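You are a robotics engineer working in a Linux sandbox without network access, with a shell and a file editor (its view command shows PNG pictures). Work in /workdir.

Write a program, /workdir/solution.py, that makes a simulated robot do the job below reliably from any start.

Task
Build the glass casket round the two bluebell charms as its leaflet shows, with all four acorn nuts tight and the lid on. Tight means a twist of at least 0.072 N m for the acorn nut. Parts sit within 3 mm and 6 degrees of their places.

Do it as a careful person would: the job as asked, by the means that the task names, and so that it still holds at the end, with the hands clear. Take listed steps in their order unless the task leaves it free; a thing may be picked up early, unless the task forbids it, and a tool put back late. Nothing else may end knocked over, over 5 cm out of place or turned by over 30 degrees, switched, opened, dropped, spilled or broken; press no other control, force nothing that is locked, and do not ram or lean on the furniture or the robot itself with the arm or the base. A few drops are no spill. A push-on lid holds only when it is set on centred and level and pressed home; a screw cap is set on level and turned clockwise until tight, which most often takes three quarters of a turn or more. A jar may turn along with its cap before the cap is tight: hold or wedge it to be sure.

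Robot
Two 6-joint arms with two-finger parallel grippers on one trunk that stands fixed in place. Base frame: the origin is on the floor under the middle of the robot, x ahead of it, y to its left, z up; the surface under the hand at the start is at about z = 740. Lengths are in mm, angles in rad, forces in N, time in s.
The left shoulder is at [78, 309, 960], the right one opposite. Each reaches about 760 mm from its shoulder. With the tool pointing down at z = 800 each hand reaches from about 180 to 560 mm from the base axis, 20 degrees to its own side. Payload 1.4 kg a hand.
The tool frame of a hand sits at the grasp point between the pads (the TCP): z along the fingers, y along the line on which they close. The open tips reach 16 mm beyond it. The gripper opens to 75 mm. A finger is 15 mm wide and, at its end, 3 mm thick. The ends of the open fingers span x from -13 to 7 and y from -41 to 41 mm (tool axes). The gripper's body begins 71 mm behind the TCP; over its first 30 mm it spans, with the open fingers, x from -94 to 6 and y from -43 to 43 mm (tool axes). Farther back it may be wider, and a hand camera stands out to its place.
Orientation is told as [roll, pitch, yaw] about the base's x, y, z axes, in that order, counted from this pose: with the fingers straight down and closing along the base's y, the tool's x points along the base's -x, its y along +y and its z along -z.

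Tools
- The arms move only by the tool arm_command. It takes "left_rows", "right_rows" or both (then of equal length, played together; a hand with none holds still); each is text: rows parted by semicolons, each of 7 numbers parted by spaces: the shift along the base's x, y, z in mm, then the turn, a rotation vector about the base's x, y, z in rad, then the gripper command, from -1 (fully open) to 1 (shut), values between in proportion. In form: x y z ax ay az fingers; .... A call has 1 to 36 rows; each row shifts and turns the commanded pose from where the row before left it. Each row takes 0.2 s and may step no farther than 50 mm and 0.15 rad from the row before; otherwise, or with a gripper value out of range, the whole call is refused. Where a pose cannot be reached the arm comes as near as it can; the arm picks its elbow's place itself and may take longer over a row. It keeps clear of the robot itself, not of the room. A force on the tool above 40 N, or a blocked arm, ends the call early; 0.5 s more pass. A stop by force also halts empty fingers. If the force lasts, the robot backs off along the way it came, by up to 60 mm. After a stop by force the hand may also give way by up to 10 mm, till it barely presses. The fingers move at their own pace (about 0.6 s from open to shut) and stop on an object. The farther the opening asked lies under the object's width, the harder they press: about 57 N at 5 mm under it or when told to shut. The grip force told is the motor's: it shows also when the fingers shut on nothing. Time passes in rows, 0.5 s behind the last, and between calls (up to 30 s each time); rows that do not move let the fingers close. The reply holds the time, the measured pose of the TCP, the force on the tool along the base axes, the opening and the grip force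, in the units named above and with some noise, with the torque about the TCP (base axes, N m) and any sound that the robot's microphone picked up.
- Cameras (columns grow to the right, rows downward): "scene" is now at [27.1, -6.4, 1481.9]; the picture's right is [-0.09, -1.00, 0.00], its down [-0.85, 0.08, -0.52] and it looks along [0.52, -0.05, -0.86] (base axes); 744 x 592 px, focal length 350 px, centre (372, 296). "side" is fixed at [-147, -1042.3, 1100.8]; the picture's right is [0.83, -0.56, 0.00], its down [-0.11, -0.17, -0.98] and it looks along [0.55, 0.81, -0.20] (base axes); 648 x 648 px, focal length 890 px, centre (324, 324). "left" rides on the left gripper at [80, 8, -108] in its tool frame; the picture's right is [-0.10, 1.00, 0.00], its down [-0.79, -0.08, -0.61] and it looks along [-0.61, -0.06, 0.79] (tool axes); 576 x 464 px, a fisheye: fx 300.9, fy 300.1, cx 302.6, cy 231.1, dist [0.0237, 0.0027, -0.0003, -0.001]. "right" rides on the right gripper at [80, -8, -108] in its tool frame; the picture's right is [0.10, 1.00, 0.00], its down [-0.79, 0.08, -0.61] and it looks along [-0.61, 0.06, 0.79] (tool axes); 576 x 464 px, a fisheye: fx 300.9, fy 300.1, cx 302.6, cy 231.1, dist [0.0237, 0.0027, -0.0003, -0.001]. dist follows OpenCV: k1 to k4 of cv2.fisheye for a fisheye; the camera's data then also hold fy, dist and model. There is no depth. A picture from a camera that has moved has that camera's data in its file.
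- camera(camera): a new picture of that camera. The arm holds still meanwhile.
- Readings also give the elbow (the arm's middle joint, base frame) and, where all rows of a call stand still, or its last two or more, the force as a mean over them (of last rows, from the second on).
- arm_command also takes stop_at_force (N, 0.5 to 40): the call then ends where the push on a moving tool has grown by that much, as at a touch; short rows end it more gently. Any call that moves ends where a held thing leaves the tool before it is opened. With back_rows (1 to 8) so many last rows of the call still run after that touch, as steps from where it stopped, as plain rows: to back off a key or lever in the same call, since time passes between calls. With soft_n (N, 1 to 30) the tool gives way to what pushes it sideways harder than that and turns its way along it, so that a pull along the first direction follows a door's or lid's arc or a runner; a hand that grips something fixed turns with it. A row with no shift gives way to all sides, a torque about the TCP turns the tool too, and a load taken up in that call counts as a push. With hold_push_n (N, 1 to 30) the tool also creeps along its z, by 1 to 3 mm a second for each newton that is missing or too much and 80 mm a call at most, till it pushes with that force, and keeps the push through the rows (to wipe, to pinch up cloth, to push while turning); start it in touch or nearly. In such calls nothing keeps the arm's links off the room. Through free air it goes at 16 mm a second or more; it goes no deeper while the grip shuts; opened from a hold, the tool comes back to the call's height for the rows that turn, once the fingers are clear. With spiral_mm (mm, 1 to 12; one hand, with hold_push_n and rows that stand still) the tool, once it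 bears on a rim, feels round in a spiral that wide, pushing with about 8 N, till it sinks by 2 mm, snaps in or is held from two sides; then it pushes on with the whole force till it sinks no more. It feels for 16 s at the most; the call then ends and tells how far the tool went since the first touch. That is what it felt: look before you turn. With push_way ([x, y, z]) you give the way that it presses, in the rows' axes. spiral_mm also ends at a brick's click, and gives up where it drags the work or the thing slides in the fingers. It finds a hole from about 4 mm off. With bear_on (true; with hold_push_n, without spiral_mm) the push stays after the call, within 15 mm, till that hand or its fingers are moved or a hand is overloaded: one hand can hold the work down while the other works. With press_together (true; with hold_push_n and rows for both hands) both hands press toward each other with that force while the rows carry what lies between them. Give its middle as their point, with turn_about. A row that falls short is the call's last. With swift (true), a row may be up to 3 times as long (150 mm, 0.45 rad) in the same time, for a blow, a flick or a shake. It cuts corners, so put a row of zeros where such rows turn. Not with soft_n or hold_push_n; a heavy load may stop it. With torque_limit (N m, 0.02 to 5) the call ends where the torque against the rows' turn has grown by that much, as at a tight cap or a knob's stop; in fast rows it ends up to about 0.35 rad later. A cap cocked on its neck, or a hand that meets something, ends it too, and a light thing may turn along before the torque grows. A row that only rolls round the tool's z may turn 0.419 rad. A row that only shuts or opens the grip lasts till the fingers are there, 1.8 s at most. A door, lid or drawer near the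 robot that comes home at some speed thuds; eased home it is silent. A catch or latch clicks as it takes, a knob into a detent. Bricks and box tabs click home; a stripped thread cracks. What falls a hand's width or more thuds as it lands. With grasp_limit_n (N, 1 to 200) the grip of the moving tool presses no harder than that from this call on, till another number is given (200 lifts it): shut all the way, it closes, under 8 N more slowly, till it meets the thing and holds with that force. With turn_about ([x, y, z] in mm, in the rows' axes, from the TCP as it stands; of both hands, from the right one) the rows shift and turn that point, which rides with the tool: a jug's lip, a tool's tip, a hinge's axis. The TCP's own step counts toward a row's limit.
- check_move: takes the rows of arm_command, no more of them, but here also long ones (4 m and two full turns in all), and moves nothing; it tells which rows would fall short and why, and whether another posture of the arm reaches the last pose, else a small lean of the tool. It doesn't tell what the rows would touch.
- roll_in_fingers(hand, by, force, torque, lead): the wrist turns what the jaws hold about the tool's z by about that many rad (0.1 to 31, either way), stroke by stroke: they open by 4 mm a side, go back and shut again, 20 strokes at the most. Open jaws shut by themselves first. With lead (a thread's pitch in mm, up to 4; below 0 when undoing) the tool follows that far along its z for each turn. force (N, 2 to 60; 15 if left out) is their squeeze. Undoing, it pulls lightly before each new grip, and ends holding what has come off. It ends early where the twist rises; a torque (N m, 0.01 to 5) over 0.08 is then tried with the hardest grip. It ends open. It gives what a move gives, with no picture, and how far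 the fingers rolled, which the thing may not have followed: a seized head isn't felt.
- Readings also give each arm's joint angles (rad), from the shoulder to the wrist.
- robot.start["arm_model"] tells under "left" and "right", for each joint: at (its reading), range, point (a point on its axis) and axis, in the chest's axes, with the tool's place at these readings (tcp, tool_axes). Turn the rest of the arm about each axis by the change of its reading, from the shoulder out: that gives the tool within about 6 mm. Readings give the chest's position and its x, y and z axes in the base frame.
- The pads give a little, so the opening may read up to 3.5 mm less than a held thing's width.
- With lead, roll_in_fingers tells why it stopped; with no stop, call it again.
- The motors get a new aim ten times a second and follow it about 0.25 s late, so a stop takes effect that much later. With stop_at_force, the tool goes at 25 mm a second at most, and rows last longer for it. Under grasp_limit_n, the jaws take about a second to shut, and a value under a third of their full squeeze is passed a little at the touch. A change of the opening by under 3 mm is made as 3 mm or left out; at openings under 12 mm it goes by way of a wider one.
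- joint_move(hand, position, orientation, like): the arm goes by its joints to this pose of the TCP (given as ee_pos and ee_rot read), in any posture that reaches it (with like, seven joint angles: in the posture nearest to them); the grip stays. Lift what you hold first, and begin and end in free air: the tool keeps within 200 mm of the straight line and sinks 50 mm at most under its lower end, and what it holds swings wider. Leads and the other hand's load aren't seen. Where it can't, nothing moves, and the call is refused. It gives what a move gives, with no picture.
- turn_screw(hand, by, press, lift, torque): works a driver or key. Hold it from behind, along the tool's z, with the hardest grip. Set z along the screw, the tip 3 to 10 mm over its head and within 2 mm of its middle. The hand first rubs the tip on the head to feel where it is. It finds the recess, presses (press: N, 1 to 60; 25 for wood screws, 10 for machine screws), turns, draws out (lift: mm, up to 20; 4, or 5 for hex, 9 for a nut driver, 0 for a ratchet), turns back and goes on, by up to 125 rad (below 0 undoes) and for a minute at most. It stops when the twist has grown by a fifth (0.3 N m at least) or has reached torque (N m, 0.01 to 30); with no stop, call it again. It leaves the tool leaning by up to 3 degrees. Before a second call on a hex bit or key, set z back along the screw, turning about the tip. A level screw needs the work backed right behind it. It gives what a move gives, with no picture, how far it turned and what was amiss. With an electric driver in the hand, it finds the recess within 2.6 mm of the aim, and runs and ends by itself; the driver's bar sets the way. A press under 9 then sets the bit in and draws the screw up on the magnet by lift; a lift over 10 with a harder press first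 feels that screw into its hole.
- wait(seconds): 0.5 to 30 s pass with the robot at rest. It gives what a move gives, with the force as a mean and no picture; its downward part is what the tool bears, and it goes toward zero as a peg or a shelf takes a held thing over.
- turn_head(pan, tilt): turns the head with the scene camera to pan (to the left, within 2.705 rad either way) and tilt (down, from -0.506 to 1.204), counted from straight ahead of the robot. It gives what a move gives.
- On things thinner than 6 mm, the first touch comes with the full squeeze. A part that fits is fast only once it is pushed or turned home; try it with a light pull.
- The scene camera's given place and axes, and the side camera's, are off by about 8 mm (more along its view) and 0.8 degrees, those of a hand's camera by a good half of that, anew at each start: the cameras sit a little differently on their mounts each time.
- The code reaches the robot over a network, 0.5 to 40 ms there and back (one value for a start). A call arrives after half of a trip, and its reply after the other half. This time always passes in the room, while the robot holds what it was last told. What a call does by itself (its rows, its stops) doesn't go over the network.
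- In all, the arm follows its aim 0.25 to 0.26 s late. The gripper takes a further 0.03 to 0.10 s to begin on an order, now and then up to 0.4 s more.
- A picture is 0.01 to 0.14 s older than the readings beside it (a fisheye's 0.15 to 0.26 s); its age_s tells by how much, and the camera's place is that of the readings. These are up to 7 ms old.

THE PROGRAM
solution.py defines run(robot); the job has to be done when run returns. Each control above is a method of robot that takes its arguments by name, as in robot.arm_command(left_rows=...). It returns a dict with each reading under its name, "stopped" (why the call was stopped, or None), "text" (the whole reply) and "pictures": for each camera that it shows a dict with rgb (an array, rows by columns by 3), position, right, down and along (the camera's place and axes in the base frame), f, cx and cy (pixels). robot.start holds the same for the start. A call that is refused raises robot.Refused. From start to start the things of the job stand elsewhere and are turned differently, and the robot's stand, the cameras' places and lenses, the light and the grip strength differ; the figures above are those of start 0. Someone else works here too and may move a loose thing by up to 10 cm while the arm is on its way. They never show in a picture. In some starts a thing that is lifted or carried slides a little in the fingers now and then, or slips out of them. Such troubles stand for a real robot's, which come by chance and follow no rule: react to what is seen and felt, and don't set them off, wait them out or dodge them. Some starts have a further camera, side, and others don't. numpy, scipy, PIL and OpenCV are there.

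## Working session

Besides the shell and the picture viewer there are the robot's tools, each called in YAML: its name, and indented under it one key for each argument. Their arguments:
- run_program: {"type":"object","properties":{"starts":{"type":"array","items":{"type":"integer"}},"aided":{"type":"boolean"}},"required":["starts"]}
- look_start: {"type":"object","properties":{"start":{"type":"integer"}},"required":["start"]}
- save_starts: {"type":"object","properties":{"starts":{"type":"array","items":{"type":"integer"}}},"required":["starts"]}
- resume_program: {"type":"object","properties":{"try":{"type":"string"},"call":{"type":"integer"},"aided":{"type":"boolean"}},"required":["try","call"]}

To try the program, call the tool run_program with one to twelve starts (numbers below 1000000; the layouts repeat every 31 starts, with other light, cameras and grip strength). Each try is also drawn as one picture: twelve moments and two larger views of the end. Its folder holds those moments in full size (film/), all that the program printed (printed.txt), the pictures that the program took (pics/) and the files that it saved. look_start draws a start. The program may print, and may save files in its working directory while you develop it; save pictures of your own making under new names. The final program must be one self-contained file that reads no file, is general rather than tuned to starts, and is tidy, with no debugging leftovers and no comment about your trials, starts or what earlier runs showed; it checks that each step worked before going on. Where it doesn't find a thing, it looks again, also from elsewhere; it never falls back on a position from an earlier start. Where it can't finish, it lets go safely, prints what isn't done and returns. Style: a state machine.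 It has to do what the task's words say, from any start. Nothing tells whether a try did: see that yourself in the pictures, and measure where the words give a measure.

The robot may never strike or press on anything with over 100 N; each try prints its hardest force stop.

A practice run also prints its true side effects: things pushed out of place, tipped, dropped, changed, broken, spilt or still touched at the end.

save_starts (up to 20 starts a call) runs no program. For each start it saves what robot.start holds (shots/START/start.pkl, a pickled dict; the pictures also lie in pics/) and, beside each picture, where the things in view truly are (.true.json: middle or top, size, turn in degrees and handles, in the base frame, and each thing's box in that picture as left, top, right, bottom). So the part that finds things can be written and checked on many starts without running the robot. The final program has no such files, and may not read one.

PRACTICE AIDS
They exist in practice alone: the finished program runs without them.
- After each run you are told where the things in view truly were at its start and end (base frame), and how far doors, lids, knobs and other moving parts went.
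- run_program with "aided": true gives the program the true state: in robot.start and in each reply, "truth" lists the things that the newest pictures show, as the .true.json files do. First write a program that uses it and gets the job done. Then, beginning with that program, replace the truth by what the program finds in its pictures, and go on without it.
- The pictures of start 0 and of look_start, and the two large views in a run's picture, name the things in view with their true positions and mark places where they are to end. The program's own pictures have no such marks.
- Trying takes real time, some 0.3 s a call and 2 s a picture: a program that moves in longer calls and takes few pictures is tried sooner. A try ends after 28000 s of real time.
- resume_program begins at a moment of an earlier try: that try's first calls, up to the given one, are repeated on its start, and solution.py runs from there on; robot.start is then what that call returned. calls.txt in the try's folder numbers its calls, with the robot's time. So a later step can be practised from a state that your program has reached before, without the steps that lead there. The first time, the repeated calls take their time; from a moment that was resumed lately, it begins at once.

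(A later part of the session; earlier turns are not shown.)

run_program:
  starts: [249,251,253,255,257,259,262,264,267,269,273,275]

```text
start 249: the program ran to its end; ended at 2653 s after 1497 calls; force stops 0; side effects: none; picture: runs/067_start249/film.png
truly, at the start (base frame, mm): casket base middle [561.0, 133.0, 773.0], turned 59.0 degrees; velvet cushion middle [403.0, 164.0, 746.0], turned 27.0 degrees; bluebell charm middle [355.0, -48.0, 746.0], turned 84.0 degrees; bluebell charm middle [773.0, -202.0, 752.0], turned 159.0 degrees; long pane middle [611.0, 360.0, 771.0], turned -77.0 degrees; short pane middle [564.0, 349.0, 771.0], turned -77.0 degrees; long pane middle [517.0, 338.0, 771.0], turned -77.0 degrees; short pane middle [470.0, 327.0, 771.0], turned -77.0 degrees; casket rim middle [569.0, -56.0, 759.0], turned -96.0 degrees; casket lid middle [449.0, -59.0, 753.0], turned -92.0 degrees; acorn nut middle [344.0, -1.0, 747.0], turned 157.0 degrees; acorn nut middle [373.0, -114.0, 747.0], turned -128.0 degrees; acorn nut middle [368.0, 93.0, 747.0], turned -3.0 degrees; acorn nut middle [548.0, -251.0, 746.0], turned -130.0 degrees; rim board middle [569.0, -56.0, 748.0], turned -96.0 degrees; fluted bead middle [460.0, -295.0, 752.0], turned 0.0 degrees
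truly, at the end (base frame, mm): casket base middle [364.0, -1.0, 773.0], turned 87.0 degrees; velvet cushion middle [363.0, -2.0, 758.0], turned -93.0 degrees; bluebell charm middle [354.0, -28.0, 767.0], turned 89.0 degrees; bluebell charm middle [356.0, 25.0, 767.0], turned 87.0 degrees; long pane middle [401.0, -4.0, 775.0], turned 87.0 degrees; short pane middle [361.0, -58.0, 775.0], turned -3.0 degrees; long pane middle [327.0, 1.0, 775.0], turned -93.0 degrees; short pane middle [367.0, 55.0, 775.0], turned 177.0 degrees; casket rim middle [364.0, -2.0, 800.0], turned -93.0 degrees; casket lid middle [378.0, -204.0, 753.0], turned -96.0 degrees; acorn nut middle [331.0, 58.0, 812.0], turned 139.0 degrees; acorn nut middle [398.0, -61.0, 812.0], turned 35.0 degrees; acorn nut middle [405.0, 53.0, 811.0], turned 54.0 degrees; acorn nut middle [551.0, -262.0, 746.0], turned -100.0 degrees; glass pearl middle [460.0, -395.0, 755.0], turned 0.0 degrees; faceted bead middle [460.0, -345.0, 758.0], turned 0.0 degrees
fit_charms: the charm is not in its place
fit_charms: the charm is not in its place
fit_charms: the charm cannot be raked
fit_charms: the charm is not where it was
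fit_charms: the charm is not in its place
gather_nuts: the nut was missed by the fingers
fit_nuts: the nut is not where it was
fit_nuts: the nut cannot be reached
fit_nuts: the nut cannot be reached
fit_nuts: the nut cannot be reached
fit_nuts: the nut cannot be reached
fit_nuts: the nut cannot be reached
fit_nuts: the nut cannot be reached
fit_nuts: the nut cannot be reached
fit_nuts: the nut cannot be reached
fit_nuts: the nut cannot be reached
fit_nuts: the nut cannot be reached
fit_nuts: the nut cannot be reached
Not done. Not in place: lid, nut. Nuts tight: 0 of 4.

start 251: the program ran to its end; ended at 3180 s after 1979 calls; force stops 0; side effects: none; picture: runs/067_start251/film.png
truly, at the start (base frame, mm): casket base middle [569.0, 60.0, 773.0], turned 93.0 degrees; velvet cushion middle [460.0, 72.0, 746.0], turned 80.0 degrees; bluebell charm middle [715.0, -251.0, 746.0], turned 82.0 degrees; bluebell charm middle [660.0, -382.0, 746.0], turned 86.0 degrees; long pane middle [509.0, 225.0, 771.0], turned -100.0 degrees; short pane middle [462.0, 233.0, 771.0], turned -100.0 degrees; long pane middle [414.0, 241.0, 771.0], turned -100.0 degrees; short pane middle [367.0, 249.0, 771.0], turned -100.0 degrees; casket rim middle [586.0, -115.0, 759.0], turned -81.0 degrees; casket lid middle [398.0, -65.0, 753.0], turned 165.0 degrees; acorn nut middle [422.0, -248.0, 754.0], turned 59.0 degrees; acorn nut middle [353.0, -335.0, 747.0], turned 147.0 degrees; acorn nut middle [492.0, -306.0, 746.0], turned -142.0 degrees; acorn nut middle [530.0, -209.0, 749.0], turned 82.0 degrees; pane board middle [438.0, 237.0, 750.0], turned -100.0 degrees; glass pearl middle [460.0, -495.0, 755.0], turned 0.0 degrees
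truly, at the end (base frame, mm): casket base middle [370.0, 7.0, 773.0], turned 86.0 degrees; velvet cushion middle [369.0, 6.0, 758.0], turned 86.0 degrees; bluebell charm middle [358.0, -18.0, 767.0], turned 85.0 degrees; bluebell charm middle [363.0, 33.0, 767.0], turned 85.0 degrees; long pane middle [406.0, 4.0, 775.0], turned -94.0 degrees; short pane middle [365.0, -50.0, 775.0], turned -4.0 degrees; long pane middle [332.0, 10.0, 775.0], turned -94.0 degrees; short pane middle [374.0, 64.0, 775.0], turned -4.0 degrees; casket rim middle [370.0, 6.0, 800.0], turned -94.0 degrees; casket lid middle [370.0, 6.0, 809.0], turned 86.0 degrees; acorn nut middle [403.0, -53.0, 811.0], turned -101.0 degrees; acorn nut middle [329.0, -47.0, 811.0], turned -35.0 degrees; acorn nut middle [411.0, 61.0, 811.0], turned -7.0 degrees; acorn nut middle [337.0, 66.0, 811.0], turned 88.0 degrees; glass pearl middle [460.0, -495.0, 755.0], turned 0.0 degrees; faceted bead middle [460.0, -445.0, 758.0], turned 0.0 degrees
fit_charms: the charm is not in its place
fit_charms: the charm is not in its place
fit_charms: the charm is not in its place
fit_charms: the charm is not in its place

start 253: the program ran to its end; ended at 1409 s after 516 calls; force stops 0; side effects: none; picture: runs/067_start253/film.png
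truly, at the start (base frame, mm): casket base middle [518.0, -110.0, 773.0], turned 74.0 degrees; velvet cushion middle [429.0, 38.0, 746.0], turned 167.0 degrees; bluebell charm middle [192.0, -229.0, 754.0], turned -46.0 degrees; bluebell charm middle [301.0, -411.0, 754.0], turned -113.0 degrees; long pane middle [694.0, 50.0, 771.0], turned -121.0 degrees; short pane middle [653.0, 74.0, 771.0], turned -121.0 degrees; long pane middle [611.0, 99.0, 771.0], turned -121.0 degrees; short pane middle [570.0, 123.0, 771.0], turned -121.0 degrees; casket rim middle [390.0, -267.0, 759.0], turned -133.0 degrees; casket lid middle [326.0, -156.0, 753.0], turned -132.0 degrees; acorn nut middle [402.0, -449.0, 747.0], turned 19.0 degrees; acorn nut middle [305.0, -47.0, 747.0], turned 100.0 degrees; acorn nut middle [517.0, -472.0, 747.0], turned 44.0 degrees; acorn nut middle [349.0, 1.0, 747.0], turned 81.0 degrees; acorn board middle [258.0, -343.0, 744.0], turned -137.0 degrees; rim board middle [390.0, -267.0, 748.0], turned -133.0 degrees
truly, at the end (base frame, mm): casket base middle [338.0, -60.0, 773.0], turned 60.0 degrees; velvet cushion middle [338.0, -61.0, 758.0], turned -120.0 degrees; bluebell charm middle [344.0, -33.0, 768.0], turned 58.0 degrees; bluebell charm middle [300.0, -410.0, 754.0], turned -112.0 degrees; long pane middle [694.0, 50.0, 771.0], turned -121.0 degrees; short pane middle [653.0, 74.0, 771.0], turned -121.0 degrees; long pane middle [611.0, 99.0, 771.0], turned -121.0 degrees; short pane middle [570.0, 123.0, 771.0], turned -121.0 degrees; casket rim middle [390.0, -267.0, 759.0], turned -133.0 degrees; casket lid middle [496.0, -158.0, 753.0], turned 47.0 degrees; acorn nut middle [402.0, -449.0, 747.0], turned 19.0 degrees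; acorn nut middle [425.0, -131.0, 746.0], turned -29.0 degrees; acorn nut middle [517.0, -472.0, 747.0], turned 44.0 degrees; acorn nut middle [412.0, -383.0, 746.0], turned 0.0 degrees; faceted bead middle [159.0, -506.0, 758.0], turned -45.0 degrees; fluted bead middle [194.0, -470.0, 752.0], turned -45.0 degrees
find_parts: not found: a charm
fit_charms: the charm is not in its place
fit_charms: the charm cannot be raked
fit_charms: the charm cannot be raked
fit_charms: the charm cannot be raked
fit_charms: the charm cannot be raked
fit_charms: the charm cannot be raked
fit_charms: the charm cannot be raked
fit_charms: the charm cannot be raked
fit_charms: the charm cannot be raked
fit_charms: the charm cannot be raked
fit_charms: the charm cannot be raked
fit_charms: the charm cannot be raked
Not done. Not in place: lid, short pane, long pane, short pane, long pane, rim, nut, nut, nut, nut, charm. Nuts tight: 0 of 4.

start 255: the program ran to its end; ended at 3254 s after 1968 calls; force stops 0; side effects: none; picture: runs/067_start255/film.png
truly, at the start (base frame, mm): casket base middle [556.0, 195.0, 773.0], turned -2.0 degrees; velvet cushion middle [380.0, 198.0, 746.0], turned -60.0 degrees; bluebell charm middle [372.0, -183.0, 753.0], turned 78.0 degrees; bluebell charm middle [683.0, -122.0, 746.0], turned -160.0 degrees; long pane middle [566.0, 377.0, 771.0], turned -108.0 degrees; short pane middle [520.0, 392.0, 771.0], turned -108.0 degrees; long pane middle [475.0, 407.0, 771.0], turned -108.0 degrees; short pane middle [429.0, 422.0, 771.0], turned -108.0 degrees; casket rim middle [585.0, -5.0, 759.0], turned -90.0 degrees; casket lid middle [402.0, -10.0, 753.0], turned -163.0 degrees; acorn nut middle [344.0, 114.0, 747.0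], turned 142.0 degrees; acorn nut middle [606.0, 106.0, 747.0], turned -17.0 degrees; acorn nut middle [537.0, -104.0, 755.0], turned -52.0 degrees; acorn nut middle [493.0, -28.0, 747.0], turned -153.0 degrees; glass pearl middle [460.0, -345.0, 755.0], turned 0.0 degrees; faceted bead middle [460.0, -295.0, 758.0], turned 0.0 degrees
truly, at the end (base frame, mm): casket base middle [365.0, 12.0, 773.0], turned -95.0 degrees; velvet cushion middle [365.0, 11.0, 758.0], turned -95.0 degrees; bluebell charm middle [353.0, -15.0, 767.0], turned 87.0 degrees; bluebell charm middle [360.0, 38.0, 767.0], turned 86.0 degrees; long pane middle [402.0, 9.0, 775.0], turned -95.0 degrees; short pane middle [360.0, -44.0, 775.0], turned 175.0 degrees; long pane middle [328.0, 16.0, 775.0], turned 85.0 degrees; short pane middle [370.0, 69.0, 775.0], turned 175.0 degrees; casket rim middle [365.0, 12.0, 800.0], turned -95.0 degrees; casket lid middle [365.0, 12.0, 809.0], turned 85.0 degrees; acorn nut middle [406.0, 66.0, 811.0], turned -28.0 degrees; acorn nut middle [333.0, 72.0, 811.0], turned -130.0 degrees; acorn nut middle [323.0, -41.0, 811.0], turned -109.0 degrees; acorn nut middle [397.0, -47.0, 811.0], turned -49.0 degrees; glass pearl middle [460.0, -345.0, 755.0], turned 0.0 degrees; pane board middle [496.0, 400.0, 750.0], turned -108.0 degrees
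fit_charms: the charm is not in its place
fit_charms: the charm is not in its place
fit_nuts: the nut has shifted in the fingers

start 257: the program ran to its end; ended at 3033 s after 1858 calls; force stops 0; side effects: none; picture: runs/067_start257/film.png
truly, at the start (base frame, mm): casket base middle [558.0, 67.0, 773.0], turned 80.0 degrees; velvet cushion middle [424.0, 95.0, 746.0], turned -136.0 degrees; bluebell charm middle [343.0, -212.0, 746.0], turned -74.0 degrees; bluebell charm middle [385.0, -291.0, 754.0], turned -174.0 degrees; long pane middle [522.0, 276.0, 771.0], turned -85.0 degrees; short pane middle [475.0, 272.0, 771.0], turned -85.0 degrees; long pane middle [427.0, 268.0, 771.0], turned -85.0 degrees; short pane middle [379.0, 264.0, 771.0], turned -85.0 degrees; casket rim middle [575.0, -120.0, 759.0], turned -93.0 degrees; casket lid middle [409.0, -49.0, 753.0], turned -99.0 degrees; acorn nut middle [327.0, -19.0, 747.0], turned 5.0 degrees; acorn nut middle [680.0, -196.0, 747.0], turned -27.0 degrees; acorn nut middle [531.0, -282.0, 755.0], turned 173.0 degrees; acorn nut middle [372.0, -161.0, 747.0], turned 164.0 degrees; pane board middle [451.0, 270.0, 750.0], turned -85.0 degrees; acorn board middle [502.0, -255.0, 744.0], turned -89.0 degrees
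truly, at the end (base frame, mm): casket base middle [365.0, 11.0, 773.0], turned 94.0 degrees; velvet cushion middle [366.0, 11.0, 758.0], turned 94.0 degrees; bluebell charm middle [359.0, -16.0, 767.0], turned 94.0 degrees; bluebell charm middle [356.0, 37.0, 767.0], turned 93.0 degrees; long pane middle [402.0, 13.0, 775.0], turned -86.0 degrees; short pane middle [368.0, -46.0, 775.0], turned 4.0 degrees; long pane middle [328.0, 9.0, 775.0], turned -86.0 degrees; short pane middle [362.0, 67.0, 775.0], turned 4.0 degrees; casket rim middle [365.0, 11.0, 800.0], turned 93.0 degrees; casket lid middle [366.0, 11.0, 809.0], turned -86.0 degrees; acorn nut middle [331.0, -48.0, 811.0], turned -40.0 degrees; acorn nut middle [324.0, 66.0, 811.0], turned -132.0 degrees; acorn nut middle [398.0, 70.0, 811.0], turned -110.0 degrees; acorn nut middle [405.0, -44.0, 811.0], turned -62.0 degrees; glass pearl middle [460.0, -445.0, 755.0], turned 0.0 degrees; faceted bead middle [460.0, -395.0, 758.0], turned 0.0 degrees
fit_rim: the rim slipped out of the fingers

start 259: the program ran to its end; ended at 2836 s after 1765 calls; force stops 0; side effects: none; picture: runs/067_start259/film.png
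truly, at the start (base frame, mm): casket base middle [547.0, -21.0, 773.0], turned -103.0 degrees; velvet cushion middle [400.0, 11.0, 746.0], turned -30.0 degrees; bluebell charm middle [343.0, -83.0, 746.0], turned -81.0 degrees; bluebell charm middle [572.0, -337.0, 754.0], turned -141.0 degrees; long pane middle [599.0, 194.0, 771.0], turned -73.0 degrees; short pane middle [553.0, 179.0, 771.0], turned -73.0 degrees; long pane middle [507.0, 165.0, 771.0], turned -73.0 degrees; short pane middle [461.0, 150.0, 771.0], turned -73.0 degrees; casket rim middle [574.0, -191.0, 759.0], turned -91.0 degrees; casket lid middle [460.0, -220.0, 753.0], turned -79.0 degrees; acorn nut middle [693.0, -265.0, 747.0], turned -137.0 degrees; acorn nut middle [370.0, -178.0, 747.0], turned -122.0 degrees; acorn nut middle [341.0, -247.0, 747.0], turned 162.0 degrees; acorn nut middle [704.0, -219.0, 747.0], turned 28.0 degrees; acorn board middle [514.0, -356.0, 744.0], turned -95.0 degrees; fluted bead middle [460.0, -445.0, 752.0], turned 0.0 degrees
truly, at the end (base frame, mm): casket base middle [366.0, 23.0, 773.0], turned -91.0 degrees; velvet cushion middle [366.0, 24.0, 758.0], turned -92.0 degrees; bluebell charm middle [357.0, -1.0, 767.0], turned 87.0 degrees; bluebell charm middle [359.0, 51.0, 767.0], turned 87.0 degrees; long pane middle [403.0, 22.0, 775.0], turned -92.0 degrees; short pane middle [365.0, -34.0, 775.0], turned -1.0 degrees; long pane middle [329.0, 24.0, 775.0], turned -91.0 degrees; short pane middle [367.0, 80.0, 775.0], turned -1.0 degrees; casket rim middle [366.0, 23.0, 800.0], turned -91.0 degrees; casket lid middle [366.0, 24.0, 809.0], turned -91.0 degrees; acorn nut middle [404.0, 79.0, 811.0], turned -142.0 degrees; acorn nut middle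 [402.0, -35.0, 811.0], turned -18.0 degrees; acorn nut middle [328.0, -33.0, 811.0], turned -159.0 degrees; acorn nut middle [330.0, 81.0, 811.0], turned -86.0 degrees; faceted bead middle [460.0, -495.0, 758.0], turned 0.0 degrees; glass pearl middle [460.0, -545.0, 755.0], turned 0.0 degrees

start 262: the program ran to its end; ended at 2992 s after 1917 calls; force stops 0; side effects: none; picture: runs/067_start262/film.png
truly, at the start (base frame, mm): casket base middle [550.0, 83.0, 773.0], turned 80.0 degrees; velvet cushion middle [382.0, 40.0, 746.0], turned 90.0 degrees; bluebell charm middle [429.0, -229.0, 754.0], turned -11.0 degrees; bluebell charm middle [354.0, -67.0, 746.0], turned -136.0 degrees; long pane middle [502.0, 321.0, 771.0], turned -60.0 degrees; short pane middle [461.0, 297.0, 771.0], turned -60.0 degrees; long pane middle [420.0, 273.0, 771.0], turned -60.0 degrees; short pane middle [378.0, 248.0, 771.0], turned -60.0 degrees; casket rim middle [589.0, -80.0, 759.0], turned -89.0 degrees; casket lid middle [440.0, -105.0, 753.0], turned -90.0 degrees; acorn nut middle [505.0, -77.0, 747.0], turned -125.0 degrees; acorn nut middle [541.0, -250.0, 754.0], turned -133.0 degrees; acorn nut middle [334.0, -237.0, 747.0], turned -71.0 degrees; acorn nut middle [506.0, -161.0, 747.0], turned -78.0 degrees; pane board middle [440.0, 285.0, 750.0], turned -60.0 degrees; glass pearl middle [460.0, -445.0, 755.0], turned 0.0 degrees
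truly, at the end (base frame, mm): casket base middle [365.0, 11.0, 773.0], turned 92.0 degrees; velvet cushion middle [366.0, 10.0, 758.0], turned -89.0 degrees; bluebell charm middle [357.0, 36.0, 767.0], turned 92.0 degrees; bluebell charm middle [358.0, -17.0, 767.0], turned 92.0 degrees; long pane middle [402.0, 12.0, 775.0], turned -89.0 degrees; short pane middle [366.0, -46.0, 775.0], turned 1.0 degrees; long pane middle [329.0, 10.0, 775.0], turned -88.0 degrees; short pane middle [364.0, 68.0, 775.0], turned 2.0 degrees; casket rim middle [366.0, 12.0, 800.0], turned -88.0 degrees; casket lid middle [365.0, 11.0, 809.0], turned 92.0 degrees; acorn nut middle [327.0, 67.0, 811.0], turned -141.0 degrees; acorn nut middle [401.0, 69.0, 811.0], turned -118.0 degrees; acorn nut middle [330.0, -47.0, 811.0], turned -93.0 degrees; acorn nut middle [404.0, -45.0, 811.0], turned 21.0 degrees; glass pearl middle [460.0, -445.0, 755.0], turned 0.0 degrees; faceted bead middle [460.0, -395.0, 758.0], turned 0.0 degrees
fit_charms: the charm is not in its place

start 264: the program ran to its end; ended at 3280 s after 2102 calls; force stops 0; side effects: none; picture: runs/067_start264/film.png
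truly, at the start (base frame, mm): casket base middle [548.0, 65.0, 773.0], turned -81.0 degrees; velvet cushion middle [363.0, 63.0, 746.0], turned 22.0 degrees; bluebell charm middle [383.0, -329.0, 746.0], turned -131.0 degrees; bluebell charm middle [588.0, -226.0, 754.0], turned -123.0 degrees; long pane middle [566.0, 270.0, 771.0], turned -85.0 degrees; short pane middle [518.0, 266.0, 771.0], turned -85.0 degrees; long pane middle [471.0, 262.0, 771.0], turned -85.0 degrees; short pane middle [423.0, 258.0, 771.0], turned -85.0 degrees; casket rim middle [585.0, -105.0, 759.0], turned -90.0 degrees; casket lid middle [399.0, -58.0, 753.0], turned -25.0 degrees; acorn nut middle [753.0, -327.0, 747.0], turned 106.0 degrees; acorn nut middle [333.0, -222.0, 747.0], turned 81.0 degrees; acorn nut middle [484.0, -154.0, 747.0], turned 34.0 degrees; acorn nut middle [384.0, -166.0, 747.0], turned 55.0 degrees; pane board middle [495.0, 264.0, 750.0], turned -85.0 degrees; acorn board middle [510.0, -245.0, 744.0], turned -90.0 degrees
truly, at the end (base frame, mm): casket base middle [364.0, 14.0, 773.0], turned -96.0 degrees; velvet cushion middle [365.0, 13.0, 758.0], turned -96.0 degrees; bluebell charm middle [355.0, -13.0, 767.0], turned 86.0 degrees; bluebell charm middle [360.0, 40.0, 767.0], turned 82.0 degrees; long pane middle [402.0, 10.0, 775.0], turned 84.0 degrees; short pane middle [359.0, -43.0, 775.0], turned -6.0 degrees; long pane middle [327.0, 17.0, 775.0], turned -96.0 degrees; short pane middle [371.0, 70.0, 775.0], turned -6.0 degrees; casket rim middle [364.0, 14.0, 800.0], turned -96.0 degrees; casket lid middle [365.0, 14.0, 809.0], turned 84.0 degrees; acorn nut middle [333.0, 74.0, 811.0], turned 93.0 degrees; acorn nut middle [322.0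, -39.0, 811.0], turned -63.0 degrees; acorn nut middle [407.0, 67.0, 811.0], turned 173.0 degrees; acorn nut middle [395.0, -47.0, 811.0], turned -55.0 degrees; glass pearl middle [460.0, -445.0, 755.0], turned 0.0 degrees; faceted bead middle [460.0, -395.0, 758.0], turned 0.0 degrees
fit_charms: the charm is not in its place
fit_charms: the charm is not in its place

start 267: the program ran to its end; ended at 3155 s after 1951 calls; force stops 0; side effects: none; picture: runs/067_start267/film.png
truly, at the start (base frame, mm): casket base middle [520.0, 120.0, 773.0], turned -86.0 degrees; velvet cushion middle [347.0, 135.0, 746.0], turned 55.0 degrees; bluebell charm middle [361.0, -111.0, 746.0], turned 65.0 degrees; bluebell charm middle [726.0, -136.0, 746.0], turned -61.0 degrees; long pane middle [511.0, 344.0, 771.0], turned -97.0 degrees; short pane middle [463.0, 350.0, 771.0], turned -97.0 degrees; long pane middle [415.0, 356.0, 771.0], turned -97.0 degrees; short pane middle [368.0, 362.0, 771.0], turned -97.0 degrees; casket rim middle [527.0, -47.0, 759.0], turned -86.0 degrees; casket lid middle [340.0, -19.0, 753.0], turned -10.0 degrees; acorn nut middle [362.0, -173.0, 746.0], turned 126.0 degrees; acorn nut middle [302.0, -115.0, 747.0], turned 65.0 degrees; acorn nut middle [557.0, -157.0, 746.0], turned 39.0 degrees; acorn nut middle [435.0, 197.0, 747.0], turned 164.0 degrees; pane board middle [439.0, 353.0, 750.0], turned -97.0 degrees; acorn board middle [459.0, -210.0, 744.0], turned -87.0 degrees
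truly, at the end (base frame, mm): casket base middle [327.0, -9.0, 773.0], turned -98.0 degrees; velvet cushion middle [327.0, -9.0, 758.0], turned -97.0 degrees; bluebell charm middle [315.0, -34.0, 767.0], turned 83.0 degrees; bluebell charm middle [321.0, 17.0, 767.0], turned 82.0 degrees; long pane middle [363.0, -15.0, 775.0], turned -98.0 degrees; short pane middle [319.0, -66.0, 775.0], turned -8.0 degrees; long pane middle [290.0, -4.0, 775.0], turned -98.0 degrees; short pane middle [335.0, 47.0, 775.0], turned -8.0 degrees; casket rim middle [327.0, -9.0, 800.0], turned 82.0 degrees; casket lid middle [327.0, -9.0, 809.0], turned -98.0 degrees; acorn nut middle [282.0, -61.0, 811.0], turned 135.0 degrees; acorn nut middle [355.0, -71.0, 811.0], turned -29.0 degrees; acorn nut middle [371.0, 42.0, 811.0], turned 119.0 degrees; acorn nut middle [298.0, 52.0, 811.0], turned 15.0 degrees; glass pearl middle [410.0, -395.0, 755.0], turned 0.0 degrees; faceted bead middle [410.0, -345.0, 758.0], turned 0.0 degrees

start 269: the program ran to its end; ended at 2857 s after 1787 calls; force stops 0; side effects: none; picture: runs/067_start269/film.png
truly, at the start (base frame, mm): casket base middle [469.0, 159.0, 773.0], turned -65.0 degrees; velvet cushion middle [303.0, 257.0, 746.0], turned -98.0 degrees; bluebell charm middle [599.0, -164.0, 746.0], turned 148.0 degrees; bluebell charm middle [375.0, -169.0, 754.0], turned 32.0 degrees; long pane middle [534.0, 374.0, 771.0], turned -82.0 degrees; short pane middle [487.0, 368.0, 771.0], turned -82.0 degrees; long pane middle [439.0, 361.0, 771.0], turned -82.0 degrees; short pane middle [392.0, 354.0, 771.0], turned -82.0 degrees; casket rim middle [534.0, -37.0, 759.0], turned -91.0 degrees; casket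 lid middle [399.0, -57.0, 753.0], turned -93.0 degrees; acorn nut middle [531.0, -228.0, 755.0], turned 102.0 degrees; acorn nut middle [306.0, 122.0, 747.0], turned 118.0 degrees; acorn nut middle [498.0, -202.0, 755.0], turned 146.0 degrees; acorn nut middle [345.0, 78.0, 747.0], turned 16.0 degrees; glass pearl middle [410.0, -395.0, 755.0], turned 0.0 degrees; faceted bead middle [410.0, -345.0, 758.0], turned 0.0 degrees
truly, at the end (base frame, mm): casket base middle [321.0, -14.0, 773.0], turned -89.0 degrees; velvet cushion middle [322.0, -14.0, 758.0], turned -89.0 degrees; bluebell charm middle [313.0, 13.0, 767.0], turned 91.0 degrees; bluebell charm middle [314.0, -39.0, 767.0], turned 91.0 degrees; long pane middle [359.0, -13.0, 775.0], turned -89.0 degrees; short pane middle [323.0, -71.0, 775.0], turned 1.0 degrees; long pane middle [285.0, -15.0, 775.0], turned -89.0 degrees; short pane middle [321.0, 43.0, 775.0], turned 1.0 degrees; casket rim middle [321.0, -14.0, 800.0], turned -89.0 degrees; casket lid middle [322.0, -14.0, 809.0], turned -89.0 degrees; acorn nut middle [360.0, -70.0, 811.0], turned -110.0 degrees; acorn nut middle [283.0, 42.0, 811.0], turned 53.0 degrees; acorn nut middle [286.0, -72.0, 811.0], turned -61.0 degrees; acorn nut middle [357.0, 44.0, 811.0], turned 104.0 degrees; glass pearl middle [410.0, -395.0, 755.0], turned 0.0 degrees; faceted bead middle [410.0, -345.0, 758.0], turned 0.0 degrees

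start 273: the program ran to its end; ended at 2171 s after 1239 calls; force stops 0; side effects: none; picture: runs/067_start273/film.png
truly, at the start (base frame, mm): casket base middle [533.0, 13.0, 773.0], turned 179.0 degrees; velvet cushion middle [398.0, 104.0, 746.0], turned 70.0 degrees; bluebell charm middle [767.0, -330.0, 746.0], turned 167.0 degrees; bluebell charm middle [364.0, -424.0, 746.0], turned 125.0 degrees; long pane middle [624.0, 245.0, 771.0], turned -88.0 degrees; short pane middle [576.0, 244.0, 771.0], turned -88.0 degrees; long pane middle [528.0, 243.0, 771.0], turned -88.0 degrees; short pane middle [480.0, 241.0, 771.0], turned -88.0 degrees; casket rim middle [560.0, -158.0, 759.0], turned -90.0 degrees; casket lid middle [413.0, -120.0, 753.0], turned 7.0 degrees; acorn nut middle [543.0, -283.0, 754.0], turned 47.0 degrees; acorn nut middle [424.0, -26.0, 747.0], turned -6.0 degrees; acorn nut middle [344.0, -216.0, 747.0], turned 88.0 degrees; acorn nut middle [550.0, -334.0, 746.0], turned -67.0 degrees; fluted bead middle [460.0, -395.0, 752.0], turned 0.0 degrees; acorn board middle [537.0, -286.0, 744.0], turned -91.0 degrees
truly, at the end (base frame, mm): casket base middle [372.0, 22.0, 773.0], turned 90.0 degrees; velvet cushion middle [372.0, 21.0, 758.0], turned -90.0 degrees; bluebell charm middle [362.0, 47.0, 767.0], turned 89.0 degrees; bluebell charm middle [363.0, -4.0, 767.0], turned 90.0 degrees; long pane middle [409.0, 22.0, 775.0], turned 90.0 degrees; short pane middle [372.0, -35.0, 775.0], turned 0.0 degrees; long pane middle [335.0, 21.0, 775.0], turned 90.0 degrees; short pane middle [372.0, 78.0, 775.0], turned 0.0 degrees; casket rim middle [371.0, 22.0, 800.0], turned -90.0 degrees; casket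 lid middle [350.0, -108.0, 753.0], turned 5.0 degrees; acorn nut middle [541.0, -279.0, 754.0], turned 48.0 degrees; acorn nut middle [335.0, -35.0, 812.0], turned -8.0 degrees; acorn nut middle [409.0, -35.0, 812.0], turned -15.0 degrees; acorn nut middle [408.0, 79.0, 812.0], turned 14.0 degrees; glass pearl middle [461.0, -495.0, 755.0], turned 0.0 degrees; faceted bead middle [461.0, -445.0, 758.0], turned 0.0 degrees
fit_charms: the fingers came down on or beside the charm
fit_nuts: the fingers came down on or beside the nut
fit_nuts: the fingers came down on or beside the nut
fit_nuts: the fingers came down on or beside the nut
fit_nuts: the fingers came down on or beside the nut
fit_nuts: the fingers came down on or beside the nut
fit_nuts: the fingers came down on or beside the nut
fit_nuts: the fingers came down on or beside the nut
fit_nuts: the fingers came down on or beside the nut
fit_nuts: the fingers came down on or beside the nut
fit_nuts: the fingers came down on or beside the nut
fit_nuts: the fingers came down on or beside the nut
Not done. Not in place: lid, nut. Nuts tight: 0 of 4.

start 275: the program ran to its end; ended at 3165 s after 2019 calls; force stops 0; side effects: none; picture: runs/067_start275/film.png
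truly, at the start (base frame, mm): casket base middle [554.0, 47.0, 773.0], turned -2.0 degrees; velvet cushion middle [394.0, 164.0, 746.0], turned -86.0 degrees; bluebell charm middle [728.0, -297.0, 746.0], turned 53.0 degrees; bluebell charm middle [448.0, -131.0, 746.0], turned -35.0 degrees; long pane middle [616.0, 206.0, 771.0], turned -92.0 degrees; short pane middle [568.0, 208.0, 771.0], turned -92.0 degrees; long pane middle [520.0, 209.0, 771.0], turned -92.0 degrees; short pane middle [472.0, 211.0, 771.0], turned -92.0 degrees; casket rim middle [588.0, -99.0, 759.0], turned -85.0 degrees; casket lid middle [395.0, -14.0, 753.0], turned 47.0 degrees; acorn nut middle [509.0, -119.0, 747.0], turned -79.0 degrees; acorn nut middle [333.0, -175.0, 747.0], turned -103.0 degrees; acorn nut middle [380.0, -172.0, 747.0], turned -78.0 degrees; acorn nut middle [600.0, -215.0, 755.0], turned -61.0 degrees; pane board middle [544.0, 209.0, 750.0], turned -92.0 degrees; glass pearl middle [460.0, -445.0, 755.0], turned 0.0 degrees
truly, at the end (base frame, mm): casket base middle [369.0, 11.0, 773.0], turned -94.0 degrees; velvet cushion middle [370.0, 12.0, 758.0], turned -94.0 degrees; bluebell charm middle [364.0, 39.0, 767.0], turned 89.0 degrees; bluebell charm middle [360.0, -13.0, 767.0], turned 86.0 degrees; long pane middle [406.0, 8.0, 775.0], turned -94.0 degrees; short pane middle [365.0, -46.0, 775.0], turned -4.0 degrees; long pane middle [333.0, 14.0, 775.0], turned -94.0 degrees; short pane middle [374.0, 68.0, 775.0], turned -4.0 degrees; casket rim middle [370.0, 12.0, 800.0], turned -94.0 degrees; casket lid middle [369.0, 12.0, 809.0], turned 86.0 degrees; acorn nut middle [337.0, 71.0, 811.0], turned -110.0 degrees; acorn nut middle [328.0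, -43.0, 811.0], turned -109.0 degrees; acorn nut middle [402.0, -48.0, 811.0], turned -17.0 degrees; acorn nut middle [410.0, 65.0, 811.0], turned -117.0 degrees; glass pearl middle [460.0, -445.0, 755.0], turned 0.0 degrees; faceted bead middle [460.0, -395.0, 758.0], turned 0.0 degrees
fit_charms: the charm is not in its place
fit_nuts: the nut cannot be reached
fit_lid: the lid is not where it was
```

```bash
cd /workdir && cat src/i_reach.py && sed -n '1,140p' src/h_worker.py
```

```text
# ---------------------------------------------------------------- things beyond reach

def hook_pose(place, direction, bar, aside, pitch, margin):
    """Pose of the rim round a place, with one bar on the table `margin` beyond it and the rest pitched up."""
    inner, half = (31, 51) if bar % 2 else (51, 31)
    edge = flat(*place[:2], TABLE + 0.5, direction) @ shift(margin + 13, aside * (half - margin))
    return edge @ pose(ry(pitch)) @ shift(-inner - 13) @ pose(rz(-bar * np.pi / 2))


class Gatherer(Worker):
    """Brings into reach what lies too far: small things with the rim as a rake, panes by sliding their rack."""

    rack_home = None

    def free(self, thing):
        """Makes a thing that cannot be picked up as it lies easier to get at."""
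        loose = [other for other in self.scene.all("cushion", "lid", *SMALL) if other is not thing and self.carrier(other) is None]
        for other in sorted(loose, key=lambda other: norm(other.place - thing.place))[:3]:
            if pick_cost(self, other) < np.inf and pick_cost(self, thing, [other]) < pick_cost(self, thing) - 5:
                return self.put_aside(other)
        thing.studied = False
        shoving = self.plan_shove(thing) if thing.kind == "nut" else None
        if shoving is not None:
            self.haul(thing, shoving)
            self.study(thing)
        elif thing.kind in SMALL and self.carrier(self.scene.one("rim")) is None:
            self.rake(thing)
        else:
            raise Trouble("the %s cannot be reached" % thing.kind)

    def uncover(self, lid):
        """Tips the lid toward the table's middle and lays it down elsewhere, for what may lie on it or under it."""
        start = lid.pose
        chosen = plan(self, lid, [(T, cost + max(120 - norm((T - start)[:2, 3]), 0) / 2) for T, cost in self.resting_poses(lid)])
        if chosen is None:
            return
        arm, ways = self.fetch(lid, chosen), []
        for turn, half in zip(QUARTERS, (56, 36, 56, 36)):
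            edge = start @ flat(0, 0, 0, turn) @ shift(half)
            tipped = shift(z=14) @ edge @ pose(ry(0.85)) @ inv(edge) @ start @ inv(arm.hold)
            run_out = self.scene.inside(apply(edge, [(150, 0, 0)]))[0]
            if run_out > 0 and arm.spare(tipped) > 8 and arm.room(tipped) > 4:
                ways.append((run_out, tipped))
        if ways:
            level = arm.pose
            arm.glide(max(ways, key=lambda way: way[0])[1], hold=6)
            arm.glide(level)
        self.set_down(arm, chosen.target)
        self.doubt_around(start[:3, 3])

    def plan_shove(self, nut):
        """A plan that slides a nut away from what it lies against, or None."""
        now, targets = self.scene.free_around(nut.middle[None], [nut])[0], []
        for length, angle in itertools.product((12, 22, 35), np.arange(12) * np.pi / 6):
            step = length * rz(angle)[:, 0]
            room = self.scene.free_around(nut.middle + np.outer((0.3, 0.6, 1), step), [nut])
            if 0 < now < 14 and room.min() > now and room[-1] > now + 4:
                targets.append((shift(*step) @ nut.pose, length / 10 + max(24 - room[-1], 0)))
        return plan(self, nut, targets, edge_grips(nut)) if targets else None

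    def lift_out(self, nut):
        """Lays a nut elsewhere with a shallow grip, where the fingers cannot get down beside it."""
        nut.hemmed_in = False
        self.shift_to(nut, plan(self, nut, self.resting_poses(nut), edge_grips(nut)))

    def free_run(self, arm, thing, direction):
        """The places through which a small thing can be drawn in that direction."""
        radius = 18 if thing.kind == "charm" else 10
        ignore = self.scene.all(*SMALL) + self.scene.all("nut board") * bool(thing.corners()[:, 2].max() > TABLE + 17)
        run = thing.middle + np.outer(np.arange(0, 161, 8), rz(direction)[:, 0])
        room = self.scene.free_around(run, ignore)
        stop = (room < min(radius + 4, room[0] - 1)) | (np.array([arm.distance(p) for p in run]) < 570)
        return run[:np.r_[stop, True].argmax()]

    def rake_path(self, arm, grip, thing, start, run):
        """The rim's poses while it draws a thing along the run, as far as rim and hand stay clear."""
        skin, small, path, lift = Thing("rim", None).skin(), self.scene.all("rim", *SMALL), [], 0
        highest = 10 if thing.corners()[:, 2].max() > TABLE + 17 else 1.5
        for place in run:
            T = shift(*(place - run[0])) @ start
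            while self.scene.clearance(apply(shift(z=lift) @ T, skin), small, table=False) < 1 and lift <= highest:
                lift += 1
            T = shift(z=lift) @ T
            hand = placed(arm.side, T @ grip.pose, hand_points(13))
            if lift > highest or self.scene.clearance(hand, small, table=False) < 1.5 or arm.spare(T @ grip.pose) < 8:
                break
            path.append(T)
        return path

    def plan_rake(self, thing):
        """The best way to drop the rim over a thing and draw it nearer: a plan, and the rim's path."""
        rim, arm, radius = self.scene.one("rim"), self.nearest_arm(thing.middle), 17 if thing.kind == "charm" else 9
        outward, skin, starts = arm.azimuth(thing.middle), rim.skin(), []
        for grip in rake_grips(rim):
            T = rim.pose @ grip.pose
            cost = grip.cost + failure_cost(arm, grip, rim) + reach_cost(arm, T)
            cost += room_cost(arm, T, grip.opening, rim, self.scene.all("rim board"))
            bars = [bar for bar in range(4) if rz(bar * np.pi / 2)[:, 0] @ grip.pose[:3, 3] < 0 and cost < np.inf]
            for bar, turn, aside, pitch, margin in itertools.product(
                    bars, np.arange(-48, 49, 8) * DEG, (-1, 0, 1), np.arange(0, 19, 3) * DEG, (3.5, 6, 10)):
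                start = hook_pose(thing.middle, outward + turn, bar, aside, pitch, radius + margin)
                total = cost + reach_cost(arm, start @ grip.pose) * 1.5 + 25 / margin + 10 * pitch
                if total < np.inf and all(apply(start @ grip.pose, points)[:, 2].min() > TABLE + gap
                                          for points, gap in ((BULK_POINTS, 7), (TIP_CORNERS, -1.1))):
                    starts.append((total, grip, start, outward + turn, margin))
        runs = {k: self.free_run(arm, thing, outward + np.pi + k * 8 * DEG) for k in range(-7, 8)}
        chosen, route, least = None, None, np.inf
        for cost, grip, start, direction, margin in sorted(starts, key=lambda entry: entry[0]):
            if cost >= least:
                break
            landing = apply(start, skin)
            room = min(self.scene.clearance(landing, [rim, thing], table=False),
                       self.scene.clearance(landing, self.scene.all("rim", "nut board", "rim board", *SMALL), table=False) - 4)
            if room < 1:
                continue
            cost += max(4 - room, 0) + 4 * (thing.distance(landing).min() < 1)
            for k, run in runs.items():
                askew = abs(outward + k * 8 * DEG - direction)
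                if askew > 25 * DEG or len(run) < 4 or cost + 8 * askew + max(arm.distance(run[-1]) - 610, 0) / 3 >= least:
                    continue
                path = self.rake_path(arm, grip, thing, start, run)
                end = run[max(len(path) - 2, 0)]
                total = cost + 8 * askew + max(arm.distance(end) - 610, 0) / 3
                if len(path) > 3 and total < least:
                    chosen, route, least = Plan(arm, grip, start, total), (path, end), total
        return chosen, route

    def rake(self, thing):
        rim = self.scene.one("rim")
        chosen, route = self.plan_rake(thing)
        if chosen is None:
            raise Trouble("the %s cannot be raked" % thing.kind)
        path, end = route
        arm = self.fetch(rim, chosen)
        arm.travel(above(arm, path[0] @ inv(arm.hold), 30))
        self.check_hold(arm, arm.look(), 2)
        goals = [T @ inv(arm.hold) for T in path]
        if arm.spare(goals[0]) < 4:
            goals = [T @ chosen.grip.pose for T in path]
        arm.settle(shift(z=15) @ goals[0], (1.5, 1.5, 3), 1.0 * DEG, 5)
        say('   rake over', dif(goals[0], arm.pose), arm.spare(goals[0]))
        press_down(arm, goals[0], 0, beyond=3)
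        say('   rake down', dif(goals[0], arm.pose))
        for goal in goals[1:]:
            if arm.glide(shift(z=-1.5) @ goal, hold=0):
                break
        say('   rake end', dif(goals[-1], arm.pose))
        arm.nudge(4 * unit(path[0][:3, 3] - path[-1][:3, 3]), hold=0)
        arm.rise(35)
        thing.put(shift(*(end - thing.middle)) @ thing.pose)
        self.doubt_around(thing.place)
        self.set_down(arm, arm.origin)
        self.study(thing)

    def slide_cost(self, thing, T, ignore=()):
        """What speaks against sliding the rack or the casket to a pose."""
        step, footprint = between(thing.pose, T), np.array(frame(*thing.solids[0, 1, :2], 4, 16))
        way, ignore = [moved(thing.pose, step * u) for u in np.linspace(0, 1, 7)[1:]], [thing, *thing.parts, *ignore]
        now = self.scene.clearance(apply(thing.pose, footprint), ignore, table=False)
        room = self.scene.clearance(np.vstack([apply(A, footprint) for A in way]), ignore, table=False)
        if room < min(4, now - 1) or self.scene.inside([T[:3, 3]])[0] < 0.85 * thing.solids[0, 1, :2].min():
            return np.inf
        return max(15 - room, 0) / 3 + max(-self.scene.inside(apply(T, footprint)).min(), 0) / 8

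    def plan_rack(self):
        """A plan that slides the rack to where the panes that are left can be picked up."""
        rack, targets, least = self.scene.one("rack"), [], np.inf
        pane = max(rack.parts, key=lambda pane: self.nearest_arm(pane.place).distance(pane.place))
        steps = itertools.product(range(-180, 21, 10), range(-150, 151, 15), [0], [0], [0], np.arange(-48, 49, 12) * DEG)
        for cost, step in sorted(((norm(step[:2]) / 12 + 8 * abs(step[5]), step) for step in steps)):
            T = moved(rack.pose, np.array(step))
            there = T @ rack.parts[pane]
            arm = self.nearest_arm(there[:3, 3])
            if cost < least + 3 and arm.distance(there[:3, 3]) < 625:
                cost += min(grip.cost + 2 * reach_cost(arm, there @ grip.pose) for grip in grips(pane))
                cost += self.slide_cost(rack, T) if cost < least + 3 else np.inf
                if cost < np.inf:
                    targets.append((T, cost))
                    least = min(least, cost)
        chosen = plan(self, rack, targets, rail_grips())
        if chosen is None:
            inward = self.nearest_arm(rack.place).azimuth(rack.place) + np.pi
            targets = [shift(*45 * rz(inward + a)[:, 0]) @ rack.pose for a in (0, 0.3, -0.3, 0.6, -0.6)]
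            chosen = plan(self, rack, [(T, self.slide_cost(rack, T) + k) for k, T in enumerate(targets)],
                          [grip for lean in (8, -8) for grip in rail_grips(lean * DEG)])
        return chosen

    def plan_rack_home(self):
        rack = self.scene.one("rack")
        step = between(self.rack_home, rack.pose)
        targets = [moved(self.rack_home, step * (*[min(left / norm(step[:3]), 1)] * 3, 0, 0, 0)) for left in (0, 12, 24, 34)]
        return plan(self, rack, [(T, 2 * k + min(self.slide_cost(rack, T), 50)) for k, T in enumerate(targets)], rail_grips())

    def haul(self, thing, chosen):
        """Takes hold of a thing, slides it over the table and lets go."""
        arm = self.take_hold(thing, chosen)
        if thing.kind == "rack" and self.rack_home is None:
            self.rack_home = thing.pose
        arm.relax(3)
        start, arm.sliding = arm.pose, True
        step = between(start, chosen.target @ inv(arm.hold))
        count = int(max(norm(step[:3]) / 15, abs(step[5]) / 0.1)) + 1
        for u in np.r_[np.arange(1, count + 1) / count, 1]:
            if arm.glide(moved(start, step * u), pace=5, hold=0) or norm(arm.aim[:3, 3] - arm.reading[:3, 3]) > 18:
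                break
        say('   slid', dif(moved(start, step), arm.pose), arm.force)
        release(arm, chosen.grip.opening, 65)

    def drag(self, thing, chosen):
        """Slides the rack or the casket, and finds it again."""
        if chosen is None:
            raise Trouble("no way to slide the " + thing.kind)
        self.haul(thing, chosen)
        thing.put(flat(*thing.place[:2], TABLE, heading(thing.pose)))
        self.look_again(chosen.arm, thing)


# ---------------------------------------------------------------- fetching and seating parts

RADIUS = {"charm": 36, "nut": 22}


class Worker(Surveyor):
    """Handles single parts, looking before each grasp and each fit."""

    site = attempt = None

    def confirm(self, view, thing):
        """Corrects a part's pose by a look from just above it. Tells how far off it was."""
        before, carrier = thing.pose, self.carrier(thing)
        if carrier is not None:
            if not sight(self, view, carrier) and not sight(self, view, carrier, within=110):
                raise Lost(carrier)
            spread = (2, 0.3, 0.05, 0.01, 0.002, 0.005) if thing.kind in PANES else (1, 1, 0.3, 0.01, 0.01, 0.02)
            fit = refine([view.brass(400) if thing.kind == "charm" else view], thing.shape, thing.pose, spread, 4, axes=thing.pose[:3, :3])
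            say('   confirm', thing.kind, fit.score, dif(thing.pose, fit.pose))
            thing.pose, found = fit.pose, fit.score > 0.18
        elif thing.kind == "nut":
            found = self.confirm_nut(view, thing)
        elif thing.kind == "charm":
            view = view.lit(thing.place)
            starts = slide(view, thing.shape, [thing.pose], span_of(view, thing.middle, 6))
            fit = best(refine([view], thing.shape, T, (3, 3, 1, 0.002, 0.002, 0.03), 4, thing.pose) for T in starts)
            say('   confirm charm', fit.score, fit.pose is not None and dif(thing.pose, fit.pose))
            found = fit.score > 0.18
            thing.pose = fit.pose if found else thing.pose
        elif rests(thing.kind, thing.pose):
            found = sight(self, view, thing, 25)
        else:
            fit = search(view, thing.shape, thing.pose, 25)
            found = fit.score > 0.25
            thing.put(fit.pose if found else thing.pose)
        if not found:
            raise Lost(thing)
        return norm(thing.place - before[:3, 3])

    def confirm_nut(self, view, nut):
        match, move = outline_match(view.brass(), nut.pose, span_of(view, nut.middle, 6))
        line = view.ray(view.pixel(nut.middle) + move) @ view.pose[:3, :3].T
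        miss = np.cross(line, np.cross(view.pose[:3, 3] - nut.middle, line))
        say('   confirm nut', match, miss)
        if match < 0.35:
            return False
        nut.views = nut.views + [view]
        fit = fit_nut(self.scene, nut.views, nut.middle, 7, stands(nut))
        say('   refit nut', fit.score, dif(nut.pose, fit.pose))
        if fit.pose[:3, 2] @ nut.pose[:3, 2] < 0.9:
            nut.pose = fit.pose
            raise Trouble("a nut lies otherwise than it seemed to")
        nut.pose = shift(*miss[:2]) @ nut.pose
        return True

    def take_hold(self, thing, plan):
        arm, grip = plan.arm, plan.grip
        say('take', thing.kind, arm.name, 'tilt', round(grip.tilt / DEG), 'cost', plan.cost, show(thing.pose), '->', show(plan.target))
        arm.grip, self.attempt = 1 - grip.opening / 37.5, (thing, plan)
        for _ in range(3):
            arm.travel(above(arm, thing.pose @ grip.pose, {"nut": 28, "charm": 28, "rack": 60}.get(thing.kind, 42)))
            if self.confirm(arm.look(), thing) < 8:
                break
        if arm.spare(thing.pose @ grip.pose) < 3:
            raise Trouble("the %s is out of reach" % thing.kind)
        grasp(arm, thing, grip)
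        arm.plan, arm.origin, arm.sliding, arm.returns = plan, thing.pose, False, 0
        return arm

    def fetch(self, thing, plan):
        """Picks a part up the way that the plan says, and lifts it clear."""
        arm, carrier = self.take_hold(thing, plan), self.carrier(thing)
        if carrier is not None:
            seat, carrier.anchor = carrier.parts.pop(thing), None
            if carrier.kind == "rack":
                thing.groove = seat
        if thing.kind == "charm" or stands(thing):
            self.measure_hold(arm)
        arm.rise(30)
        return arm

    def measure_hold(self, arm):
        """Looks where a charm or nut has come to sit between the pads, while its height is still known."""
        arm.send([], hold=1)
        thing, view = arm.held, arm.look()
        T = arm.pose @ arm.hold
        fit = refine([view.brass(400) if thing.kind == "charm" else view], thing.shape, T, (2, 0.3, 0.1, 0.005, 0.005, 0.04), 6,
                     axes=rz(heading(arm.pose @ pose(DOWN))))
        say('   gripped', thing.kind, fit.score, fit.count, dif(arm.hold, inv(arm.pose) @ fit.pose))
        if fit.score > 0.2:
            arm.hold = inv(arm.pose) @ fit.pose

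    def check_hold(self, arm, view, loose=1.0):
        """Corrects the pose of the held part, which may have slid down or swung between the pads."""
        thing, T = arm.held, arm.pose @ arm.hold
        if thing.kind == "nut":
            return self.check_nut(arm, view.brass())
        if thing.kind in PANES:
            return
        spread, axes = np.array((3, 1, 3, 0.03, 0.05, 0.02)) * loose, arm.pose[:3, :3]
        if thing.kind == "charm":
            view, spread, axes = view.brass(400), (0.3, 0.2, 0.5, 0.005, 0.02, 0.01), rz(heading(arm.pose @ pose(DOWN)))
        elif facing(view, T) < 0.35:
            spread = spread / 5
        fit, pads = refine([view], thing.shape, T, spread, 6, axes=axes), arm.pose @ shift(1, 0, 13)
        starts = [shift(z=-drop) @ pads @ pose(ry(swing)) @ inv(pads) @ T
                  for drop in np.arange(0, 9, 1.5) for swing in np.arange(-24, 25, 3) * DEG]
        starts = [start for start in starts if facing(view, start) > 0.05]
        rivals = [refine([view], thing.shape, start, spread, 6, axes=axes) for start in slide(view, thing.shape, starts, 1)[:8]]
        rival = best(rival for rival in rivals if facing(view, rival.pose) > 0.04)
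        say('   hold', thing.kind, fit.score, fit.count, dif(arm.hold, inv(arm.pose) @ fit.pose), rival.score, rival.count, rival.pose is not None and dif(fit.pose, rival.pose))
        if rival.score > fit.score + 0.07 and rival.score * rival.count > 1.1 * fit.score * fit.count:
            fit = rival
        if fit.score > 0.2 and (fit is rival or thing.kind != "charm"):
            arm.hold = inv(arm.pose) @ fit.pose

    def check_nut(self, arm, view):
        """A nut that has slid down between the pads has to be taken anew."""
        T = arm.pose @ arm.hold
        fits = [refine([view], SHAPES["nut"], shift(z=-drop) @ T, (0.1, 0.1, 1, 0.002, 0.002, 0.002), 3) for drop in np.arange(0, 11, 1.5)]
        say('   nut hold', best(fits).pose[2, 3] - T[2, 3], best(fits).score, fits[0].score)
        if best(fits).pose[2, 3] < T[2, 3] - 3.2 and best(fits).score > fits[0].score + 0.07:
            arm.hold = inv(arm.pose) @ best(fits).pose
            raise Lost(arm.held, "has shifted in the fingers")

    def set_down(self, arm, target):
        """Sets the held part on the table or its board."""
        thing = arm.held
        arm.travel(above(arm, target @ inv(arm.hold), 25))
        if thing.kind not in SMALL:
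            self.check_hold(arm, arm.look(), 1 + (thing.kind == "rim"))
            if arm.spare(target @ inv(arm.hold)) < 5 or arm.room(target @ inv(arm.hold), table=False) < -3:
                arm.hold = inv(arm.plan.grip.pose)
            arm.settle(above(arm, target @ inv(arm.hold), 10), (1.5, 1.5, 4), 1.5 * DEG, 3)
        press_down(arm, target @ inv(arm.hold), 0)
        say('   down', dif(target, arm.pose @ arm.hold))
        release(arm, arm.plan.grip.opening)
        if thing.kind != "nut" or stands(thing):
```

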